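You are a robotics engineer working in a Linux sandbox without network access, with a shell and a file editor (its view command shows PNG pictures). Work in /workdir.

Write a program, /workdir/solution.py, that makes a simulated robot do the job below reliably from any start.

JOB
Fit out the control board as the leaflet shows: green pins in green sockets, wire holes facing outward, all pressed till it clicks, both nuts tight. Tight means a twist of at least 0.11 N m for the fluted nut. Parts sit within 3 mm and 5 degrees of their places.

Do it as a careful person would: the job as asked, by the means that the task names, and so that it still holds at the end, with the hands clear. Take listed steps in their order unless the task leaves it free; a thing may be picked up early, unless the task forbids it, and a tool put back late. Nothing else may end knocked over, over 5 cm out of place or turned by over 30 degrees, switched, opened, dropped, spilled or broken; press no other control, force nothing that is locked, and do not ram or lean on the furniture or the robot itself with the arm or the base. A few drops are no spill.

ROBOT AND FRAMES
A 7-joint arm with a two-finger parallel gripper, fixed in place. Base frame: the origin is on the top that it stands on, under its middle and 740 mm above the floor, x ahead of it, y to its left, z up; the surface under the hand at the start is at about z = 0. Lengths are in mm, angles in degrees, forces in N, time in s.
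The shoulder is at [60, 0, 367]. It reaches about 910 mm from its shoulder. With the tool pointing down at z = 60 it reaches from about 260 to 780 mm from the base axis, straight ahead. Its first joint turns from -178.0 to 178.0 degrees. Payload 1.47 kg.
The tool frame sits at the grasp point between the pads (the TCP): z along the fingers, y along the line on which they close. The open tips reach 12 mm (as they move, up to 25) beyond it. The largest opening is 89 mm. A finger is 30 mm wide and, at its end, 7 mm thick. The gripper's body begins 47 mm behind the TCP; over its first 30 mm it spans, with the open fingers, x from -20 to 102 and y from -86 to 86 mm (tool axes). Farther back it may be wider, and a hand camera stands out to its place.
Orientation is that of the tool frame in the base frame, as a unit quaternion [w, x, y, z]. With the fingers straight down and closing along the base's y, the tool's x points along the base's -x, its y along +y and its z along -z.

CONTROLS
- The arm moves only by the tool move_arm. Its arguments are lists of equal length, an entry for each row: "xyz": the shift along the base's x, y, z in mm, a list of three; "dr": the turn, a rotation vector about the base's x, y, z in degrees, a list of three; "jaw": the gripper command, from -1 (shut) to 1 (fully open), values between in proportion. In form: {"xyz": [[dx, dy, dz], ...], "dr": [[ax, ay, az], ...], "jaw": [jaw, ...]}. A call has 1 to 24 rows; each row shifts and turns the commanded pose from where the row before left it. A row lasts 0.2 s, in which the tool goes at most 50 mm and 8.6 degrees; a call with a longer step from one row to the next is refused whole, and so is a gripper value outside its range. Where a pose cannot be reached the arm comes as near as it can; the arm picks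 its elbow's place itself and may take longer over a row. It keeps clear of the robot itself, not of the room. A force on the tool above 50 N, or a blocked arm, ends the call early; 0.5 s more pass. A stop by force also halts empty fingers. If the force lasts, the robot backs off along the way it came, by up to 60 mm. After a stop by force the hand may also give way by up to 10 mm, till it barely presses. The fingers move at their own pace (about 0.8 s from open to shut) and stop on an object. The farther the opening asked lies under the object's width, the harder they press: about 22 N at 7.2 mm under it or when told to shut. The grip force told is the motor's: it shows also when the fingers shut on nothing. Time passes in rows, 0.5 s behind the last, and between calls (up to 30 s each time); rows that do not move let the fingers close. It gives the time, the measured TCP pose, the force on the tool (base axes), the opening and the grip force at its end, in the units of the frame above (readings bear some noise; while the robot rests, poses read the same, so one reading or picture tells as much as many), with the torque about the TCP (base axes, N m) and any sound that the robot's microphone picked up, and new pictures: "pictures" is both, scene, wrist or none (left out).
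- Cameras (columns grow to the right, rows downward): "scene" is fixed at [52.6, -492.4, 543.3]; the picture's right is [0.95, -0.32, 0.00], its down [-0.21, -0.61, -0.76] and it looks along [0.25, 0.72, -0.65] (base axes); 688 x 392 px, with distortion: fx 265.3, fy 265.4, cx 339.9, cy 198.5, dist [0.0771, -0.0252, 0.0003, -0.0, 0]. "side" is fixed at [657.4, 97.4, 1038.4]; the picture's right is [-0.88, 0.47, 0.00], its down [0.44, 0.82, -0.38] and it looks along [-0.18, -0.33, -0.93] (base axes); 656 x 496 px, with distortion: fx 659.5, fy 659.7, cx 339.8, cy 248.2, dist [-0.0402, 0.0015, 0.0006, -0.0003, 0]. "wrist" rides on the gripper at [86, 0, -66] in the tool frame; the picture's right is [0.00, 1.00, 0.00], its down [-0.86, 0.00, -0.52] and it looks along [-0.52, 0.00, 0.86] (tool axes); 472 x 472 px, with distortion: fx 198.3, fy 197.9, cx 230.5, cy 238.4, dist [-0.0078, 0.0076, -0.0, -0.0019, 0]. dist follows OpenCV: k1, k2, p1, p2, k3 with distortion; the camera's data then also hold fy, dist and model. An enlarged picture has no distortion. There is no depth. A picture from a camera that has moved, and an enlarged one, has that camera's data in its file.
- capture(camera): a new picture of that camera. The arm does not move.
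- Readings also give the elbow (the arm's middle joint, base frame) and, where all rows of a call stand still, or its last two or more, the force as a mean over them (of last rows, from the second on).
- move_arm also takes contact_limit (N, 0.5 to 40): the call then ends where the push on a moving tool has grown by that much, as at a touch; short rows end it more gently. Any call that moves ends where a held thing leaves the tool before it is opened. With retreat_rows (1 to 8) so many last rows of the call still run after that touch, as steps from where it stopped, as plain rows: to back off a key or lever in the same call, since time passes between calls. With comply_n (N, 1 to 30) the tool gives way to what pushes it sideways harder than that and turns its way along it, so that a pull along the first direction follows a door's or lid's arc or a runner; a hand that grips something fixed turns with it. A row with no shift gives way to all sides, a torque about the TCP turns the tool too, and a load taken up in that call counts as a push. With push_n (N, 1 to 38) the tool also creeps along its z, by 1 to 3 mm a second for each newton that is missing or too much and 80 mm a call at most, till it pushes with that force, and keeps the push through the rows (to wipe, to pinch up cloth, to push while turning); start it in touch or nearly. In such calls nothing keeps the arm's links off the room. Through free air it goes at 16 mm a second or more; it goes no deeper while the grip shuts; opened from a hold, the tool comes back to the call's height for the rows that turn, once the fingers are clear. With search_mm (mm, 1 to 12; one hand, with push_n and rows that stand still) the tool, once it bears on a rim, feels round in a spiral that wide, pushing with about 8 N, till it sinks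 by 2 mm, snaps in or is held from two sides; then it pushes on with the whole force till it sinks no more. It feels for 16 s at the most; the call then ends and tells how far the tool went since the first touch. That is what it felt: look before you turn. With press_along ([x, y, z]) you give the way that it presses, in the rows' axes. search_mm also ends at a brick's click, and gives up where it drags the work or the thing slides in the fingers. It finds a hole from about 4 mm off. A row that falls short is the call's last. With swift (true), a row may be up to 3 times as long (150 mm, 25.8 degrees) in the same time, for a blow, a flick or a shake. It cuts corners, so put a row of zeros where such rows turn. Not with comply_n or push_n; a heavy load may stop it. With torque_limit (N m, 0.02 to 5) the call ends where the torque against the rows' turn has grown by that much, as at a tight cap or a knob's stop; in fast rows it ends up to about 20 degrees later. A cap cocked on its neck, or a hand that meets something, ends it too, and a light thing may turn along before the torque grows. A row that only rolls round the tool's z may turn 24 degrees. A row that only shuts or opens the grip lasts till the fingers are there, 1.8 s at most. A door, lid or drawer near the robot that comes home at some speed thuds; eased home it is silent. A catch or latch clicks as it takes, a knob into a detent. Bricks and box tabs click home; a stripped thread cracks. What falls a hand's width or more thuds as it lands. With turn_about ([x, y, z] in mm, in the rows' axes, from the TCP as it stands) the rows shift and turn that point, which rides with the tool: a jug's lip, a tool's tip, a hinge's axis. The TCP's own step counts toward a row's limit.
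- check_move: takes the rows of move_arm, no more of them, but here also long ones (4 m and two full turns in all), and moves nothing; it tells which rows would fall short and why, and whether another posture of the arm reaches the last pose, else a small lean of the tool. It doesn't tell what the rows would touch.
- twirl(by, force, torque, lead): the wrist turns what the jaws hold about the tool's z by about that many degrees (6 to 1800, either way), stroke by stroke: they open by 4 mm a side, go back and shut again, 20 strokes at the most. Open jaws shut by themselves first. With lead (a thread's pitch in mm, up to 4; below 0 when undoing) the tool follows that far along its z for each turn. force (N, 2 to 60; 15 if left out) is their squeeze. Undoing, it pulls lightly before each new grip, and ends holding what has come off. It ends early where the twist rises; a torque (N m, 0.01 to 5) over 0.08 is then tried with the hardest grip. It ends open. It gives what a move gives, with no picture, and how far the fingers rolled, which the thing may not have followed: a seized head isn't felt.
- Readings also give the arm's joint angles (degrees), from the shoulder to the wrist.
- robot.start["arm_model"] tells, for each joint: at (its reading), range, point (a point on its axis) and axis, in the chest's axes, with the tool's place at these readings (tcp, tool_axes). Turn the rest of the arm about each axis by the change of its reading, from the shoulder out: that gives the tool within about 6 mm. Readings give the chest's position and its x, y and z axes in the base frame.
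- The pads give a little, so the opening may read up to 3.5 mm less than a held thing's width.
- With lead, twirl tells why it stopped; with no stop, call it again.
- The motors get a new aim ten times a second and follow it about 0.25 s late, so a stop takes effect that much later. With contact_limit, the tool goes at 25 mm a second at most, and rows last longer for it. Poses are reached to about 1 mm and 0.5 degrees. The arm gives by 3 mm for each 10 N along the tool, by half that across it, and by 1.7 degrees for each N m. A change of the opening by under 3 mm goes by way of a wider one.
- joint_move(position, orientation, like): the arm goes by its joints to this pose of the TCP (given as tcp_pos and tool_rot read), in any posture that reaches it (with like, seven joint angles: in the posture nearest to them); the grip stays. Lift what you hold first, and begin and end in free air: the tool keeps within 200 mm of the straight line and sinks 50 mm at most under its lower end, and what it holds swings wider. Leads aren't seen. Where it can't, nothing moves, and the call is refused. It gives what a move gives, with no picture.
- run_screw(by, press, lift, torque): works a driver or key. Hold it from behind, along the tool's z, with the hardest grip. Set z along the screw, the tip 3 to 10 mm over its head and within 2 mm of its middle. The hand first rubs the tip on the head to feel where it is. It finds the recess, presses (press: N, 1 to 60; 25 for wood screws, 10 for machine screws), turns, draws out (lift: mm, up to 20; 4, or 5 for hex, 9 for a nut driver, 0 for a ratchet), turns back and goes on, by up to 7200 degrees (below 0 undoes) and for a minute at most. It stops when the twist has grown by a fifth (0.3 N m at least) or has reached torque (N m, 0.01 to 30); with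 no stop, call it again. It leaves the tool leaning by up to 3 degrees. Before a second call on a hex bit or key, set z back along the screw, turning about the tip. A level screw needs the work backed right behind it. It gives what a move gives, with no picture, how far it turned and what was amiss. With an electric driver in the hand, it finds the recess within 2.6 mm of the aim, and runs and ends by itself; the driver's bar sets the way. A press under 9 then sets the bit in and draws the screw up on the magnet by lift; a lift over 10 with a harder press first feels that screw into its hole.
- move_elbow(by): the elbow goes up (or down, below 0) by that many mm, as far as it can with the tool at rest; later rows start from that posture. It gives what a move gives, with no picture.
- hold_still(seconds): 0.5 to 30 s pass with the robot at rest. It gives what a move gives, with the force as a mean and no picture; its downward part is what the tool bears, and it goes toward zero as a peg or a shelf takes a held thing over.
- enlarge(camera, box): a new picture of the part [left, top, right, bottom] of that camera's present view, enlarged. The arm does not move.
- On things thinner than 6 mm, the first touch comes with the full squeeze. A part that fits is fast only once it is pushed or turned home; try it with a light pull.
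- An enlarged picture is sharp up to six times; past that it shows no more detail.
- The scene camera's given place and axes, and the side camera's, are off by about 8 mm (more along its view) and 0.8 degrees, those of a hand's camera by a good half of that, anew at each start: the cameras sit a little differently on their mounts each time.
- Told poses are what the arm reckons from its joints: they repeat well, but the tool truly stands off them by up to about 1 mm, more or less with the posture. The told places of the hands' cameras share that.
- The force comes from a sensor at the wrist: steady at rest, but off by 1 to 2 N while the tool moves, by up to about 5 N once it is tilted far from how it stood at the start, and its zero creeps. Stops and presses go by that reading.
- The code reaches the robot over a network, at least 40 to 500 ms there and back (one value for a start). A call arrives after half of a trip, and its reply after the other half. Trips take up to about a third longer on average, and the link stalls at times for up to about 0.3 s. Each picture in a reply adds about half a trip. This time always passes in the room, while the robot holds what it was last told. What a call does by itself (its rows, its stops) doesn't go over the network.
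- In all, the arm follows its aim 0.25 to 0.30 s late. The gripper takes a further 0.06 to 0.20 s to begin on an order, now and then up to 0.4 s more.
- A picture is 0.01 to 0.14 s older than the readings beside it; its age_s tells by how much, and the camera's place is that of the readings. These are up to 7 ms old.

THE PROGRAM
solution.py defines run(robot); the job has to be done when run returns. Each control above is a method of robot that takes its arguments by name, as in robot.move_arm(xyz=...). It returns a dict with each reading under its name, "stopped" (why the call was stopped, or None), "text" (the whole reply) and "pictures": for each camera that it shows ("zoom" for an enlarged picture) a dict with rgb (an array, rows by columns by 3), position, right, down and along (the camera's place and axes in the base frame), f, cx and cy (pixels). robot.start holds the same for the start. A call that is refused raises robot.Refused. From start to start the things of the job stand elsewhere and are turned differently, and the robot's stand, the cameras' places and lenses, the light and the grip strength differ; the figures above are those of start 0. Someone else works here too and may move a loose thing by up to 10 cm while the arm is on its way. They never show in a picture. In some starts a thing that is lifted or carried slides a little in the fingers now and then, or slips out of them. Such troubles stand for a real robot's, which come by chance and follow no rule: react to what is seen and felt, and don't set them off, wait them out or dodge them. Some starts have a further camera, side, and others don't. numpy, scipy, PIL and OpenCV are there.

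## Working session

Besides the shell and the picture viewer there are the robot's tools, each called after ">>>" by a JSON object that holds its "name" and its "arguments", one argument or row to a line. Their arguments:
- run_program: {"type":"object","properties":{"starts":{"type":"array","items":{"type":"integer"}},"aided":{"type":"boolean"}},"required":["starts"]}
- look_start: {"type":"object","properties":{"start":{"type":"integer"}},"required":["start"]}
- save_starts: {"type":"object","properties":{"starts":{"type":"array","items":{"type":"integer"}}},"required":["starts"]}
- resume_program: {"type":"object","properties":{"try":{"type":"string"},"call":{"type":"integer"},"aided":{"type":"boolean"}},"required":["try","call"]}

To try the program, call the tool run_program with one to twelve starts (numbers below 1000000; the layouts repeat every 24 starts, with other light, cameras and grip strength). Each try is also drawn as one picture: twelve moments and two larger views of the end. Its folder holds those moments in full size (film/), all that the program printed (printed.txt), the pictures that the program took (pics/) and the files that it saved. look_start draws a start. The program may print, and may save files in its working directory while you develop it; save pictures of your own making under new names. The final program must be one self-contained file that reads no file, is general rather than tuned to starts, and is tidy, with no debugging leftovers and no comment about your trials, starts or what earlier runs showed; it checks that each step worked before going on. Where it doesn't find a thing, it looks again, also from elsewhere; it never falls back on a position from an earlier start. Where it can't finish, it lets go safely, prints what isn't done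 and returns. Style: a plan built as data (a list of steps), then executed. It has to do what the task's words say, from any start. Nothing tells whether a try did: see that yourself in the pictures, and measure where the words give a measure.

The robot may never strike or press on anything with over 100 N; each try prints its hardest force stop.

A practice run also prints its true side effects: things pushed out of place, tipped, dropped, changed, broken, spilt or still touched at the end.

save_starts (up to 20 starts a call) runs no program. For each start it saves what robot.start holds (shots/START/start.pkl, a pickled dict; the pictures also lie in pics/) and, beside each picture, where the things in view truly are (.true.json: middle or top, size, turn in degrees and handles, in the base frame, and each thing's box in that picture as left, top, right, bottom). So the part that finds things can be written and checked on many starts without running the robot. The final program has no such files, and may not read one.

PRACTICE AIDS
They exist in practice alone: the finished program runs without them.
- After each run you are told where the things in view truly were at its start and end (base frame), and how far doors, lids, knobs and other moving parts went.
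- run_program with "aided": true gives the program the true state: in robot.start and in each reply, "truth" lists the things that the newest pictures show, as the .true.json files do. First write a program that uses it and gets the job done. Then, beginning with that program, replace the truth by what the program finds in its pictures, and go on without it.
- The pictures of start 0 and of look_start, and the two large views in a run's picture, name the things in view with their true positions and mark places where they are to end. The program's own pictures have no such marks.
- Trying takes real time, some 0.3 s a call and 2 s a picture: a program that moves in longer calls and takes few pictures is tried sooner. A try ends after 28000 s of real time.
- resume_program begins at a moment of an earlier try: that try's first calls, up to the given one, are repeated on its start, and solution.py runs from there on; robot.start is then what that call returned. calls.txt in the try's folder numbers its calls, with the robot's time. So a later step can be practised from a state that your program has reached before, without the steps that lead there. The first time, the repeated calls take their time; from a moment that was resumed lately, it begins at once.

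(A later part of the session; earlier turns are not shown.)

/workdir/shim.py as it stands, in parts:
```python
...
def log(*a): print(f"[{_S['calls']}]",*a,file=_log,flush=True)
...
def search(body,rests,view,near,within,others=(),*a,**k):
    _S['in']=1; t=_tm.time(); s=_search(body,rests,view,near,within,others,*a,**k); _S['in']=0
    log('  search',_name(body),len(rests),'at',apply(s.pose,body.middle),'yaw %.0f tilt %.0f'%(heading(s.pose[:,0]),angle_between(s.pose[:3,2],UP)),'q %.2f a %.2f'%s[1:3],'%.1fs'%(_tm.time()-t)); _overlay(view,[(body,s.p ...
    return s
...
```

```bash
cd /workdir && cat t_cal2.py; cat src/d_vision.py; ls runs | tail -12
```

```text
from rp import *
import sys
from multiprocessing import Pool
def one(run):
    S=[s for s in sights(run) if s['who']=='add']; out=[]
    ops={int(m[1]):float(m[2]) for l in open(f'runs/{run}/log.txt') for m in [re.match(r'\[(\d+)\] move_arm.*\] w ([\d.]+) ',l)] if m}
    for s in S:
        view=view_of(run,s['call'],s['camera'],s['bench'])
        pic=json.load(open(zooms(run)[s['call']])); told=pose_of_camera(pic)
        op=ops[s['call']-1]
        body=BOARD if s['name']=='BOARD' else fingers_body(op)
        fit=fit_pose(body,s['pose'],view,s['leeway'],reaches=(4,3))
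        out.append(dict(name=s['name'],told=told,used=s['camera'],fit=tuple(fit),opening=op,prior=s['prior'],call=s['call']))
    w=pickle.load(open(f'runs/{run}/world.pkl','rb'))
    lens=json.load(open(sorted(glob.glob(f'runs/{run}/pics/000*wrist.json'))[0])) if glob.glob(f'runs/{run}/pics/000*wrist.json') else None
    return run,(out,w['start'],lens,w['error'],w['board'])
if __name__=='__main__':
    runs=sorted({r[0] for r in pickle.load(open('data/rel2.pkl','rb'))})
    pickle.dump(dict(Pool(2).map(one,runs)),open('data/cal2.pkl','wb'))
# ---------------------------------------------------------------- pictures

class View:
    """A picture with its pinhole camera; colours are relative to the bench top."""

    def __init__(self, picture, camera, bench):
        self.camera, self.f, self.centre = camera, picture["f"], np.array([picture["cx"], picture["cy"]])
        self.image = cv2.GaussianBlur(picture["rgb"].astype(np.float32), (0, 0), 0.7) / bench.astype(np.float32) + 0.05
        self.size, self.bench = np.array(self.image.shape[1::-1]), bench

    def moved(self, change):
        view = copy(self)
        view.camera = self.camera @ change
        return view

    def project(self, points):
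        local = apply(inv(self.camera), points)
        return self.f * local[..., :2] / np.maximum(local[..., 2:], 1.0) + self.centre

    def rays(self, pixels):
        return np.c_[(pixels - self.centre) / self.f, np.ones(len(pixels))] @ self.camera[:3, :3].T

    def on_level(self, pixels, height):
        rays = self.rays(pixels)
        return self.camera[:3, 3] + rays * (height - self.camera[2, 3]) / np.minimum(rays[:, 2:], -1e-3)

    def depth(self, points):
        return apply(inv(self.camera), points)[..., 2]

    def shows(self, pixels, margin=2):
        return ((pixels >= margin) & (pixels <= self.size - 1 - margin)).all(-1)

    def lookup(self, mask, pixels):
        columns, rows = np.moveaxis(np.clip(np.rint(pixels), 0, self.size - 1).astype(int), -1, 0)
        return mask[rows, columns]

    def sample(self, pixels, blur=0.0):
        pixels = pixels.astype(np.float32)
        image = cv2.GaussianBlur(self.image, (0, 0), blur) if blur > 0.6 else self.image
        return cv2.remap(image, pixels[..., 0], pixels[..., 1], cv2.INTER_LINEAR, borderMode=cv2.BORDER_REPLICATE)


def trace(scene, source, directions):
    """Depth, colour, normal and index of what rays from a source meet in a scene of (body, pose)."""
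    count = len(directions)
    depth, colour, normal, index = np.full(count, np.inf), np.zeros(count, int), np.tile(UP, (count, 1)), np.full(count, -1)
    for k, (body, pose) in enumerate(scene):
        origin, rays = apply(inv(pose), source), directions @ pose[:3, :3]
        offsets = body.centres - origin
        near = (offsets @ rays.T / norm(rays, axis=1)) ** 2 > ((offsets ** 2).sum(1) - body.radii ** 2)[:, None]
        for solid, mask in zip(body.solids, near):
            which = np.flatnonzero(mask)
            if len(which):
                reach, facing = solid.hit(origin, rays[which])
                front = reach < depth[which]
                which = which[front]
                depth[which], colour[which], index[which] = reach[front], solid.colour, k
                normal[which] = facing[front] @ pose[:3, :3].T
    return depth, colour, normal, index


def cast(scene, view, pixels):
    return trace(scene, view.camera[:3, 3], view.rays(pixels))


Edges = namedtuple("Edges", "segment part points pixels normals contrast")
SHADE_BLIND = np.eye(3) - 0.6 / 3


def visible_edges(body, pose, others, view, step=4.0):
    """Points along the body's visible edges, and the change of colour expected across each."""
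    ends = view.project(apply(pose, body.ends))
    along = ends[:, 1] - ends[:, 0]
    length = norm(along, axis=1)
    counts = np.where(length > 1.5, np.clip(np.round(length / step), 1, 200), 0).astype(int)
    segment = np.repeat(np.arange(len(counts)), counts)
    part = (np.arange(len(segment)) - (np.cumsum(counts) - counts)[segment] + 0.5) / counts[segment]
    points = body.ends[segment, 0] + part[:, None] * (body.ends[segment, 1] - body.ends[segment, 0])
    pixels = view.project(apply(pose, points))
    normals = along[segment] @ [[0, 1], [-1, 0]] / length[segment, None]
    edges = [a[view.shows(pixels, 4)] for a in (segment, part, points, pixels, normals)]
    points, pixels, normals = edges[2:]
    probes = np.concatenate([pixels + k * normals for k in (0, -0.4, 0.4, -2.0, 2.0)])
    depth, colour, facing, _ = [a.reshape(5, len(pixels), *a.shape[1:]) for a in cast([(body, pose)] + others, view, probes)]
    bent = (facing[1] * facing[2]).sum(1) < 0.5
    keep = (depth[0] > view.depth(apply(pose, points)) - 0.3) & ((colour[1] != colour[2]) | bent)
    keep &= (colour[3] == colour[1]) & (colour[4] == colour[2])
    keep &= ((facing[3] * facing[1]).sum(1) > 0.5) & ((facing[4] * facing[2]).sum(1) > 0.5) | (colour[1] != colour[2])
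    contrast = (COLOUR_MEANS[colour[2]] - COLOUR_MEANS[colour[1]]) @ SHADE_BLIND
    return Edges(*[a[keep] for a in edges], contrast[keep])


def edge_response(view, edges, reach):
    """How much each place on the edges' normals looks like the expected edge."""
    offsets = np.arange(-reach - 3, reach + 4)
    line = edges.pixels[:, None] + offsets[:, None] * edges.normals[:, None]
    tangent = (edges.normals @ [[0, 1], [-1, 0]])[:, None]
    profile = sum(view.sample(line + k * tangent) for k in (-1.2, 0, 1.2)) / 3
    change = (profile[:, 4:-2] - profile[:, 2:-4]) / ((profile[:, 6:] + profile[:, :-6] + profile[:, 3:-3]) / 3) @ SHADE_BLIND
    size = norm(edges.contrast, axis=1)
    aligned = (change * edges.contrast[:, None]).sum(2) / np.maximum(size, 1e-6)[:, None]
    return np.maximum(np.where(size[:, None] > 0.25, aligned, 0.7 * norm(change, axis=2)), 0)


def edge_peaks(response, expected, spread):
    """The offset and the weight of the best peak near the expected offset on each line."""
    reach = response.shape[1] // 2
    left, mid, right = response[:, :-2], response[:, 1:-1], response[:, 2:]
    place = np.arange(1 - reach, reach) + 0.5 * (left - right) / np.minimum(left - 2 * mid + right, -1e-6)
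    strength = np.where((mid >= left) & (mid > right), mid ** 2 / (mid ** 2 + 0.07 ** 2), 0)
    best = (strength * np.sqrt(mid) * np.exp(-0.5 * ((place - expected[:, None]) / spread) ** 2)).argmax(1)
    rows = np.arange(len(best))
    return np.clip(place[rows, best], -reach, reach), strength[rows, best]


def coarse_change(response, slope, leeway):
    """The motion that lays most edges on peaks, tried out along the ways that show most in the picture."""
    reach, rows = response.shape[1] // 2, np.arange(len(response))[:, None]
    strength = cv2.GaussianBlur((response / (response + 0.15)).astype(np.float32), (2 * reach + 1, 1), reach / 12)
    strength = np.pad(strength - strength.mean(1, keepdims=True), ((0, 0), (1, 1)))
    _, sizes, ways = np.linalg.svd(slope * leeway, full_matrices=False)
    spans = np.minimum(2.0, 0.6 * reach * np.sqrt(len(slope)) / np.maximum(sizes, 1e-9))
    change, grid = np.zeros(6), np.linspace(-1, 1, 21)
    for pair, part in (([0, 1], 1.0), ([2, 3], 0.6), ([0, 1], 0.5), ([2, 3], 0.3)):
        trials = change + np.array(list(product(grid, grid))) @ (part * spans[pair, None] * ways[pair] * leeway)
        offsets = np.clip(np.rint(slope @ trials.T).astype(int) + reach + 1, 0, 2 * reach + 2)
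        change = trials[(strength[rows, offsets].mean(0) - 0.005 * ((trials / leeway) ** 2).sum(1)).argmax()]
    return change


Fit = namedtuple("Fit", "pose quality information")


def fit_pose(body, pose, view, leeway, others=(), reaches=(12, 6, 4)):
    """Moves a body till its edges lie on the picture's; leeway tells how far it may shift along and turn about each axis."""
    frame = shift(*apply(pose, body.middle))
    local, moved, prior = inv(frame) @ pose, np.zeros(6), np.diag(np.array(leeway, float) ** -2)
    for reach in reaches:
        pose = frame @ motion(moved) @ local
        edges = visible_edges(body, pose, list(others), view)
        if len(edges.points) < 12:
            return Fit(pose, 0.0, np.zeros((6, 6)))
        response = edge_response(view, edges, reach)
        nudged = [view.project(apply(frame @ motion(moved + 0.01 * unit) @ local, edges.points)) for unit in np.eye(6)]
        slope = np.stack([((p - edges.pixels) * edges.normals).sum(1) / 0.01 for p in nudged], 1)
        change = coarse_change(response, slope, np.array(leeway, float)) if reach > 5 else np.zeros(6)
        for spread in np.geomspace(max(3.0, reach / 3), max(1.5, reach / 6), 6):
            found, strength = edge_peaks(response, slope @ change, spread)
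            weight = strength / (1 + (2.5 * (found - slope @ change) / spread) ** 2) ** 2
            information = 0.15 * (slope.T * weight) @ slope
            change = np.linalg.solve(information + prior, 0.15 * (slope.T * weight) @ found - prior @ moved)
        moved = moved + change
    tolerance = max(1.0, 0.22 * view.f / view.depth(frame[:3, 3]))
    quality = np.mean(strength * np.exp(-0.5 * ((found - slope @ change) / tolerance) ** 2))
    return Fit(frame @ motion(moved) @ local, quality, information)


026_start0
026_start4
027_start0
027_start7
028_start0
028_start1
028_start2
028_start3
029_start26
029_start28
029_start30
029_start32
```

```bash
cd /workdir && cat src/c_models.py; cat t_rel.py t_rel2.py t_ins.py lg.py
```

```text
# ---------------------------------------------------------------- the kit
# Each part has its origin in the middle of its underside and the board's axes when fitted:
# x from the IN socket toward the radio, y toward the power supply.

BENCH_TOP, BOARD_LEVEL, PCB_TOP, POCKET_TOP, STUD_TOP = 0.5, 0.35, 15.6, 24.6, 61.0
DRIVER_SOCKETS = [(x, -9, 24.1) for x in (-54, -27, 0, 27, 54)]
TERMINAL_SOCKETS = [(x, -60) for x in (-74, -44, -14)]
FUSE_SOCKETS = [(x, -60) for x in (16, 40)]
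RADIO_SOCKET = (70, -60, 25.0)
STUDS = [(-80, -9), (80, -9)]
VENT_PITCH = 6.63
PIN_ROWS = (("green", -6.35), ("black", 6.35))


def board_body():
    solids = [slab("mint", 200, 180, 5, 0, 5.8), box("pcb", 0, -33, 183.6, 99.8, PCB_TOP - 1.6, PCB_TOP),
              box("mint", 0, 58.8, 169.2, 51.3, 5.8, 35.2), box("white", 0, 58.8, 169.2, 51.3, 35.2, 35.7)]
    for x, y, top in DRIVER_SOCKETS + [RADIO_SOCKET]:
        solids.append(box("white", x, y, 22.6, 26.6, PCB_TOP, PCB_TOP + 0.02))
        solids += [box(colour, x + row, y, 4.95, 22.5, PCB_TOP, top) for colour, row in PIN_ROWS]
    for colour, (x, y) in zip(("green", "green", "orange"), TERMINAL_SOCKETS):
        solids.append(box(colour, x, y, 15.6, 11.6, PCB_TOP, POCKET_TOP, bore=box(colour, x, y, 11.3, 7.3, PCB_TOP, POCKET_TOP)))
    solids += [box("black", x, y, 6.6, 20.5, PCB_TOP, POCKET_TOP) for x, y in FUSE_SOCKETS]
    solids += [box("black", x, -39, width, 8, PCB_TOP, 16.9) for x, width in ((-60, 12), (-30, 8), (2, 14), (55, 10))]
    solids += [disc("white", x, 11, 5.9, 20.9, 21.4, 12) for x in (-40.5, -13.5, 13.5, 40.5)]
    solids += [disc("metal", x, y, 5, PCB_TOP, STUD_TOP, 8) for x, y in STUDS]
    solids += [disc("black", -23.05 + VENT_PITCH * i, 45 + 10.4 * j, 4.7, 35.7, 35.72, 8) for i in range(16) for j in range(4)]
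    return Body(solids)


def pin_headers():
    solids = []
    for colour, row in PIN_ROWS:
        solids += [box(colour, row, 0, 3.9, 20.2, 6.1, 8.6), box(colour, row, 0, 3.2, 20.4, 10.2, 10.26)]
        solids += [box("yellow", row, 2.54 * (k - 3.5), 0.8, 0.8, 0, 6.1) for k in range(8)]
    return solids


def driver_body(colour):
    fins = [box(colour, 2.65 * k, 0, 0.95, 13.9, 12.3, 22) for k in (-1.5, -0.5, 0.5, 1.5)]
    return Body([box(colour, 0, 0, 16.7, 20.4, 8.6, 10.2), box(colour, 0, 0, 8.9, 13.9, 10.2, 12.3)] + fins + pin_headers())


def radio_body():
    aerial = [box("yellow", 0, y, 8, 0.75, 10.2, 10.25) for y in (6.3, 8.3, 10.3)]
    return Body([box("white", 0, 0, 16.6, 24.9, 8.6, 10.2), box("metal", 0, -3.3, 9, 15.1, 10.2, 13.4)] + aerial + pin_headers())


def terminal_body(colour):
    screws = [disc("metal", x, 1.5, 3.65, 23, 23.2, 12) for x in (-3.8, 3.8)]
    holes = [box("black", x, -5.95, 4.5, 0.2, 12, 18) for x in (-3.8, 3.8)]
    return Body([box(colour, 0, 0, 15.4, 11.9, 8, 23, bevel=0.6), box(colour, 0, 0, 10.4, 6.4, 0, 8)] + screws + holes)


def fuse_body(colour):
    return Body([box(colour, 0, 0, 5, 18.8, 6.7, 19, bevel=0.45)] + [box("metal", 0, y, 0.7, 5.3, 0, 6.7) for y in (-4.7, 4.7)])


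def spacer_body():
    return Body([disc("yellow", 0, 0, 14, 0, 31.6, 24, bore=disc("yellow", 0, 0, 5.5, 0, 31.6, 16))])


def nut_body():
    flutes = [disc("black", 8.76 * np.cos(a), 8.76 * np.sin(a), 4, 0, 11, 10) for a in np.radians(np.arange(0, 360, 36))]
    ring = disc("yellow", 0, 0, 8.5, 11, 11.05, 16, bore=disc("yellow", 0, 0, 5.1, 11, 11.05, 16))
    return Body([disc("black", 0, 0, 19, 0, 11), ring] + flutes)


def fan_body():
    return Body([slab("black", 40, 40, 3, 0, 10), disc("yellow", 0, 0, 18.5, 10, 10.1, 24)])


def bracket_body():
    solids = [slab("lime", 45.8, 45.8, 1, 0, 8, bore=disc("lime", 0, 0, 31.9, 0, 8, 24))]
    for side in (-1, 1):
        solids.append(box("lime", side * 54.5, 0, 69, 17.9, 0, 8, bore=disc("lime", side * 80, 0, 5.7, 0, 8, 12)))
        for other in (-1, 1):
            solids += [box("lime", side * 17.55, other * 21.55, 10.7, 2.7, 8, 13), box("lime", side * 21.55, other * 17.55, 2.7, 10.7, 8, 13)]
    return Body(solids)


# ---------------------------------------------------------------- the hand

FULL_OPENING = 89.0
TOOL_DOWN = turn(y=180)
CAMERA_PLACE = [86, 0, -66]


def tip_reach(opening):
    """How far the fingertips stand out beyond the TCP."""
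    return np.sqrt(55.0 ** 2 - (opening / 2 - 9.4) ** 2) - 30.0


def fingertip_height(tool, opening):
    return apply(tool, list(product((-15, 15), (-opening / 2 - 7, opening / 2 + 7), [tip_reach(opening)])))[:, 2].min()


def fingers_body(opening):
    def plate(width, corner, inner, outer, short):
        arc = np.radians(np.linspace(0, 90, 5))
        end = tip_reach(opening) - short
        outline = [(width / 2 - corner * (1 - np.cos(a)), end - corner * (1 - np.sin(a))) for a in arc] + [(width / 2, end - 38)]
        return [Solid("black", [(sx * x, side * (opening / 2 + y), z) for sx in (-1, 1) for y in (inner, outer) for x, z in outline])
                for side in (-1, 1)]

    return Body(plate(30, 3, 0, 2, 1.4) + plate(32, 4, 2, 6.95, 0) + plate(16.3, 7, 6.95, 13.7, 7.8))


def hand_boxes(width, opening):
    """Boxes (low and high corner, tool frame) round the hand while its fingers go from an opening to a width."""
    tip, inner, outer = tip_reach(width), width / 2 + 1.2, opening / 2
    halves = [(15.3, inner, outer + 7, -26, tip), (8.2, inner, outer + 13.7, -26, tip - 7.8),
              (12, inner, outer + 20, -45, -10), (12, 0, outer + 36, -50, -24)]
    boxes = [[(-x, min(side * a, side * b), back), (x, max(side * a, side * b), front)]
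             for x, a, b, back, front in halves for side in (-1, 1)]
    knuckle = 62 + 0.3 * opening
    boxes += [[(-12, -knuckle, -82), (12, knuckle, -38)], [(-29, -55, -85), (29, 55, -44)], [(-41, -56, -250), (41, 56, -80)],
              [(72, -17, -104), (113, 17, -60)], [(30, -13, -132), (100, 13, -82)], [(-60, -28, -126), (-30, 28, -79)]]
    return np.array(boxes, float)


"""collects the final look of each line_up with truth -> data/rel.pkl"""
from rp import *
import sys
def true_board(L,est):
    b=[t for t in L if t['name']=='control board']
    if not b: return None
    b=b[0]; B=shift(b['centre'][0],b['centre'][1],0.35)@turn(z=b['yaw'])
    pairs=[((0,0),b['centre'][:2],0.29)]; fitted=[]
    for st in PLAN[:13]:
        m=apply(st.seat,st.kind.body.middle); p=apply(B,m)
        for t in L:
            c=np.array(t['centre'])
            if norm((c-p)[:2])<2.5 and abs(c[2]-p[2])<2 and t['tilt']<2 and t['name']!='control board':
                fitted.append(st)
                if st.kind is not SPACER: pairs.append((m[:2],c[:2],0.33))
    def f(x):
        T=shift(x[0],x[1])@B@turn(z=x[2])
        return np.r_[x[2]/0.29,np.concatenate([(apply(T,[*m,0])[:2]-c)/s for m,c,s in pairs])]
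    x=least_squares(f,np.zeros(3)).x
    return shift(x[0],x[1])@B@turn(z=x[2]),fitted
out=[]
for run in sys.argv[1:]:
    S=sights(run); lines=open(f'runs/{run}/log.txt').read().split('\n'); name=None; holds=[]
    for i,l in enumerate(lines):
        m=re.search(r'\] w ([\d.]+) ',l)
        if m: opening=float(m[1])
        m=re.search(r'-- choose (.*?): at .* lean (\d+)/(\w+)',l)
        if m: name,lean=m[1],m[3]
        m=re.match(r'\[(\d+)\] -- check_hold .*TRUE .* d \[(.*?)\]',l)
        if m: holds.append((int(m[1]),np.array(m[2].split(),float),'SLID' in l))
        m=re.match(r'\[(\d+)\] -- line_up',l)
        if m and holds:
            n,d,slid=holds[-1]
            sb=[s for s in S if s['name']=='BOARD' and s['call'] in (n+1,)]
            if not sb or not os.path.exists(f'runs/{run}/s{n:04d}.pkl'): continue
            D=pickle.load(open(f'runs/{run}/s{n:04d}.pkl','rb')); T=D.get('truth'); sb[0]['tool']=D['tool']; sb[0]['opening']=opening
            if not T: continue
            L=T if isinstance(T,list) else T['things']; tb=true_board(L,sb[0]['pose'])
            if tb is None: continue
            hover=[s for s in S if s['name']=='BOARD' and s['call']==holds[-2][0]+1]
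            out.append(dict(run=run,call=n+1,name=name,lean=lean,d=d,slid=slid,s=sb[0],hover=hover[0] if hover else None,B=tb[0],fitted=[x.name for x in tb[1]]))
pickle.dump(out,open('data/rel.pkl','wb')); print(len(out))
from rp import *
import sys
from multiprocessing import Pool
R=pickle.load(open('data/rel.pkl','rb')); P={s.name:s for s in PLAN}
OPT=eval(sys.argv[1])
def one(r):
    s=r['s']; st=P.get(r['name'])
    if st is None or st.kind in (BRACKET,FAN,NUT): return None
    try: view=view_of(r['run'],r['call'],s['camera'],s['bench'])
    except Exception as e: return None
    others=[(fingers_body(s['opening']),s['tool'])]+[(P[n].kind.body,s['pose']@P[n].seat) for n in r['fitted']]+[(st.kind.body,s['pose']@shift(z=st.rise+7)@st.seat)]
    m=apply(st.seat,[0,0,st.rise]); true=apply(r['B'],m); ray=true-s['camera'][:3,3]; u=np.r_[ray[:2]/norm(ray[:2]),0]; v=np.cross(UP,u)
    row=[angle_between(ray,-UP),r['d']@u,r['d']@v,r['d'][2]]
    for lee in OPT:
        f=sight(BOARD,levelled(s['pose'],0.35),view,lee,others,2)
        e=apply(f.pose,m)-true; row+=[(e+r['d'])@u,(e+r['d'])@v,e[2],f.quality]
    return r['run'],r['call'],r['name'],r['slid'],np.array(row)
if __name__=='__main__':
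    res=[x for x in Pool(2).map(one,R) if x]
    pickle.dump(res,open('data/rel2.pkl','wb'))
    A=np.array([x[4] for x in res if not x[3]])
    for lo,hi in ((0,35),(35,50),(50,90)):
        a=A[(A[:,0]>=lo)&(A[:,0]<hi)]
        print(lo,hi,len(a),'mean',a.mean(0)[1:],'\n        sd',a.std(0)[1:])
import sys,re
for run in sys.argv[1:]:
    out=[]; cur=''
    for l in open(f'runs/{run}/log.txt'):
        if '-- line_up' in l: home=float(re.search(r'home ([\d.]+)',l)[1]); cur+=' |'
        m=re.search(r"move_arm \d+ \{'(contact_limit': (?:9|10|11|12|14|20|5|4.5)|push_n': \d+, 'search)[^}]*\} t \S+ \[(\S+), (\S+), (\S+)\]",l)
        if m and cur and 'row' in l and ('push' in m[1] or cur.endswith('|') or float(m[1].split()[-1])>5.5):
            went=re.search(r"first touch': (\[.*?\])",l)
            cur+=(' S'+(went[1].replace(' ','') if went else '') if 'push' in m[1] else ' c'+m[1].split()[-1])+('' if '14' in m[1] or '20' in m[1] else '@%.1f'%(float(m[4])-home))
        if 'heard' in l: cur+='*'+re.search(r"'heard': '(.*?)'",l)[1]
        if 'attempt TROUBLE' in l: cur+=' !!'
        if 'DONE' in l: out.append(l.split('DONE')[1].rsplit(' ',1)[0].replace('terminal block in','T').replace('driver in','D').replace('fuse in','F')+cur); cur=''
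    print(run,';'.join(out))
import sys,re
L=open(f'runs/{sys.argv[1]}/log.txt').read().split('\n'); a,b=int(sys.argv[2]),int(sys.argv[3]); brief=len(sys.argv)>4
n=0
for l in L:
    m=re.match(r'\[(\d+)\]',l)
    if m: n=int(m[1])
    if a<=n<=b:
        if re.search(r"move_arm (1 |2 \{'contact_limit': 4\}) ?t .* j\s*$",l) and (brief or 'contact' in l): continue
        if brief and re.search(r"(move_arm|joint_move) .* j\s*(\[.*\])?\s*$",l): continue
        l=re.sub(r"\{'contact_limit': ([\d.]+)\}",r"c\1",l).replace('move_arm','m').replace('joint_move','J').replace(', ',' ')
        print(re.sub(r' +',' ',l)[:int(__import__('os').environ.get('W',170))])
```

```bash
cd /workdir && cat > tmp/a.py <<'EOF'
import re,glob,collections,numpy as np
np.set_printoptions(suppress=True,precision=2,linewidth=200)
D=collections.defaultdict(list)
for f in sorted(glob.glob('runs/02[0-9]_start*/log.txt')):
    if f[5:8] not in('028','029','027','026','023','022'): continue
    L=open(f).read().split('\n')
    for i,l in enumerate(L):
        if '-- height_seen' in l:
            m=re.search(r'sight (\w+) d \[(.*?)\] \[(.*?)\] q (\S+) a (\S+)',L[i-1])
            if m and m[1] not in('NUT','BOARD'):
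                t=re.search(r'TRUE .* d \[(.*?)\] yaw \S+ tilt (\S+)',l)
                D[m[1]].append((f[5:16],np.array((m[2]+' '+m[3]).split()+[m[4],m[5]],float),t and (t[1],t[2])))
for k,v in D.items():
    A=np.array([x[1] for x in v]); print(k,len(v),'mean',A.mean(0),'sd',A.std(0),'max z',np.sort(A[:,2])[-3:],'max xy',np.sort(np.hypot(A[:,0],A[:,1]))[-3:])
for k in ('BLUE_FUSE','RED_FUSE'):
    for x in D[k]: print(k,*x)
EOF
python3 tmp/a.py
```

```text
AXIS_DRIVER 46 mean [ 0.04 -0.03  0.04 -0.05 -0.08  0.12  0.8   0.8 ] sd [0.09 0.08 0.35 0.29 0.28 0.5  0.03 0.07] max z [0.35 0.39 1.25] max xy [0.24 0.25 0.3 ]
EXTRUDER_DRIVER 29 mean [ 0.05 -0.01 -0.   -0.04 -0.09  0.27  0.82  0.63] sd [0.16 0.09 0.23 0.29 0.45 0.68 0.02 0.08] max z [0.23 0.29 0.29] max xy [0.34 0.35 0.44]
GREEN_TERMINAL 24 mean [ 0.03 -0.02  0.42  0.01 -0.05  0.07  0.79  0.94] sd [0.08 0.09 0.2  0.09 0.06 0.29 0.04 0.02] max z [0.7  0.7  0.83] max xy [0.16 0.22 0.32]
ORANGE_TERMINAL 12 mean [ 0.06 -0.03  0.4   0.   -0.02  0.07  0.85  0.91] sd [0.04 0.1  0.14 0.07 0.08 0.17 0.04 0.02] max z [0.49 0.56 0.64] max xy [0.13 0.19 0.28]
BLUE_FUSE 14 mean [ 0.13 -0.08 -0.33  0.05  0.01 -0.05  0.86  0.85] sd [0.12 0.18 0.46 0.2  0.17 0.42 0.04 0.03] max z [0.2  0.21 0.84] max xy [0.35 0.37 0.53]
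RED_FUSE 12 mean [ 0.   -0.14  0.18  0.05  0.02 -0.09  0.79  0.84] sd [0.14 0.17 0.78 0.11 0.14 0.45 0.06 0.06] max z [1.27 1.3  1.38] max xy [0.38 0.41 0.45]
RADIO 16 mean [ 0.11 -0.26 -0.16  0.01  0.22  0.04  0.86  0.41] sd [0.22 0.18 0.48 0.29 0.26 0.45 0.04 0.08] max z [0.38 0.53 0.65] max xy [0.53 0.62 0.81]
SPACER 24 mean [ 0.04  0.01  0.16 -0.03 -0.27 -0.02  0.77  0.77] sd [0.13 0.19 0.47 0.26 0.26 0.09 0.05 0.11] max z [0.88 0.93 1.07] max xy [0.34 0.4  0.4 ]
BRACKET 12 mean [-0.    0.05  0.15  0.03  0.18 -0.    0.63  0.96] sd [0.11 0.13 0.4  0.1  0.18 0.22 0.1  0.03] max z [0.59 0.71 0.76] max xy [0.26 0.3  0.38]
FAN 10 mean [ 0.28  0.03 -0.09  0.03  0.06  0.02  0.76  0.79] sd [0.22 0.25 0.47 0.1  0.1  0.28 0.03 0.05] max z [0.19 0.22 0.32] max xy [0.53 0.6  0.65]
BLUE_FUSE 022_start10 [ 0.02  0.03  0.84 -0.17 -0.48  0.01  0.83  0.84] ('0.11 1.07 0.28', '1')
BLUE_FUSE 022_start11 [ 0.24 -0.01  0.21  0.54  0.18 -0.22  0.79  0.86] ('-0.06 -0.76  0.11', '1')
BLUE_FUSE 022_start8/ [ 0.01 -0.23 -0.96  0.28  0.03 -0.78  0.85  0.86] ('0.46 0.67 0.19', '2')
BLUE_FUSE 022_start9/ [-0.01 -0.06  0.2  -0.14 -0.01  0.85  0.77  0.94] ('-1.45 -0.1   0.46', '1')
BLUE_FUSE 028_start0/ [ 0.04 -0.37 -0.13  0.12 -0.19 -0.46  0.89  0.83] (' 1.77 -0.68 -0.7 ', '1')
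BLUE_FUSE 028_start1/ [ 0.07  0.02 -0.42 -0.07 -0.12  0.54  0.87  0.84] ('0.77 0.01 0.36', '1')
BLUE_FUSE 028_start2/ [ 0.21  0.14 -0.43  0.1   0.05 -0.25  0.91  0.9 ] ('-0.   -0.87 -0.68', '1')
BLUE_FUSE 028_start3/ [ 0.02 -0.04 -0.3  -0.03  0.2   0.08  0.91  0.84] (' 1.05 -1.45  0.29', '1')
BLUE_FUSE 029_start26 [ 0.31  0.1  -0.64 -0.04  0.1   0.15  0.82  0.82] ('1.63 0.48 0.27', '2')
BLUE_FUSE 029_start26 [ 0.34  0.06 -0.58 -0.25  0.06 -0.3   0.87  0.88] ('1.34 1.03 0.31', '2')
BLUE_FUSE 029_start26 [ 0.29  0.06 -0.44 -0.07  0.08 -0.31  0.88  0.84] (' 0.49 -0.07 -0.68', '1')
BLUE_FUSE 029_start28 [ 0.12 -0.21 -0.86  0.1   0.06 -0.31  0.85  0.84] ('-0.66 -1.74 -0.72', '2')
BLUE_FUSE 029_start30 [ 0.08 -0.04 -0.35  0.    0.11 -0.19  0.92  0.86] (' 1.1   0.29 -0.73', '1')
BLUE_FUSE 029_start32 [ 0.05 -0.53 -0.74  0.29  0.03  0.43  0.82  0.81] (' 0.64 -1.53  0.34', '2')
RED_FUSE 022_start10 [-0.01  0.09  0.69 -0.1   0.07 -0.38  0.83  0.83] ('0.   2.   0.48', '0')
RED_FUSE 022_start11 [ 0.12 -0.01  0.29  0.27  0.05 -0.27  0.77  0.82] ('0.22 0.05 0.27', '1')
RED_FUSE 022_start8/ [ 0.02  0.01 -0.27 -0.05 -0.07 -0.35  0.7   0.81] ('0.24 1.02 1.32', '1')
RED_FUSE 022_start9/ [ 0.01 -0.12  1.27 -0.03  0.06  0.06  0.84  0.96] ('-1.52 -0.82  1.47', '1')
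RED_FUSE 028_start0/ [ 0.09 -0.18 -0.9   0.05  0.06 -0.5   0.77  0.79] (' 1.61 -0.25 -0.7 ', '2')
RED_FUSE 028_start1/ [-0.02 -0.29 -0.07  0.09  0.08 -0.07  0.79  0.81] (' 0.52 -1.02 -0.58', '1')
RED_FUSE 028_start2/ [ 0.21  0.11 -0.81 -0.06  0.11 -0.23  0.77  0.88] (' 0.27 -0.15 -0.63', '2')
RED_FUSE 028_start3/ [ 0.14 -0.39 -0.55  0.18 -0.16  0.84  0.8   0.8 ] (' 0.85 -1.4  -0.62', '2')
RED_FUSE 029_start26 [-0.38 -0.04  1.38 -0.07 -0.32  0.85  0.92  0.96] (' 0.26 -0.16  1.29', '2')
RED_FUSE 029_start28 [-0.01 -0.25 -0.02  0.09  0.21 -0.23  0.78  0.8 ] ('-0.73 -1.75 -0.62', '0')
RED_FUSE 029_start30 [ 0.01 -0.16 -0.15  0.07  0.14 -0.22  0.74  0.8 ] ('1.19 0.44 0.36', '1')
RED_FUSE 029_start32 [-0.13 -0.43  1.3   0.16 -0.01 -0.61  0.72  0.84] (' 0.46 -1.86  2.35', '3')
```

```bash
cd /workdir && grep -h -A2 "contact_limit': 14}" runs/029_start30/log.txt | cut -c1-200 | head -24; grep -h "contact_limit': 8}" runs/02[89]*/log.txt | grep -c TOUCH;  grep -h "contact_limit': 8}" runs/02[89]*/log.txt | wc -l; grep -h "push_n': 9" runs/029_start30/log.txt | head -5 | cut -c1-330
```

```text
[277] move_arm 20 {'contact_limit': 14} t 416.5 [547.9, -300.1, 64.7] F [-1.0, 0.2, 0.9] w 0.0 22.5 j  stopped in row 20: TOUCH  
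[278] move_arm 14 {'contact_limit': 20} t 420.0 [548.2, -300.9, 64.7] F [-0.5, 0.6, 0.9] w 0.0 23.0 j  stopped in row 13: TOUCH  
[279] move_arm 7 {'contact_limit': 8} t 422.3 [547.9, -300.4, 89.2] F [-0.2, -0.4, -0.5] w 0.0 22.5 j    
--
[296] move_arm 22 {'contact_limit': 14} t 451.9 [521.7, -299.6, 64.6] F [-0.5, 0.4, 0.7] w 0.0 21.7 j  stopped in row 20: TOUCH {'heard': 'snap'} 
[297] move_arm 7 {'contact_limit': 8} t 454.2 [520.9, -299.6, 89.5] F [0.0, -0.2, -0.6] w 0.0 22.5 j    
[298] move_arm 4  t 455.9 [521.6, -299.1, 154.7] F [-0.2, -0.1, -0.4] w 0.0 22.9 j    
--
[429] move_arm 23 {'contact_limit': 14} t 695.6 [570.6, -249.9, 64.0] F [-4.5, 2.3, 11.1] w 0.0 21.9 j   {'heard': 'snap'} 
[430] move_arm 6 {'contact_limit': 8} t 697.7 [570.0, -249.5, 81.9] F [-0.1, -0.4, -0.4] w 0.0 22.7 j    
[431] move_arm 4  t 699.5 [570.7, -250.6, 155.0] F [0.1, 0.4, -0.4] w 0.0 22.8 j    
--
[470] move_arm 24 {'contact_limit': 14} t 777.4 [539.9, -248.8, 64.1] F [-0.5, 0.3, 1.0] w 0.0 21.7 j  stopped in row 23: TOUCH {'heard': 'snap'} 
[471] move_arm 7 {'contact_limit': 8} t 779.7 [539.4, -248.6, 88.7] F [0.7, -0.4, -0.4] w 0.0 22.3 j    
[472] move_arm 4  t 781.4 [540.0, -248.6, 154.5] F [0.2, -0.5, -0.2] w 0.0 23.1 j    
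--
[511] move_arm 23 {'contact_limit': 14} t 854.5 [509.0, -247.3, 64.0] F [-0.1, 0.3, -0.1] w 0.0 22.3 j  stopped in row 23: TOUCH {'heard': 'snap'} 
[512] move_arm 7 {'contact_limit': 8} t 856.9 [508.9, -247.3, 88.9] F [0.2, 0.2, -0.4] w 0.0 22.1 j    
[513] move_arm 4  t 858.6 [509.2, -246.7, 154.7] F [0.5, 0.3, 0.0] w 0.0 22.8 j    
--
[587] move_arm 23 {'contact_limit': 14} t 994.9 [481.1, -246.8, 61.2] F [-0.1, 0.1, 1.6] w 0.0 22.0 j  stopped in row 23: TOUCH {'heard': 'snap'} 
[588] move_arm 7 {'contact_limit': 8} t 997.2 [481.6, -247.0, 86.3] F [0.2, -0.1, -0.3] w 0.0 21.7 j    
[589] move_arm 4  t 998.9 [480.6, -246.5, 151.3] F [0.3, 0.0, -0.5] w 0.0 22.2 j    
--
9
583
```

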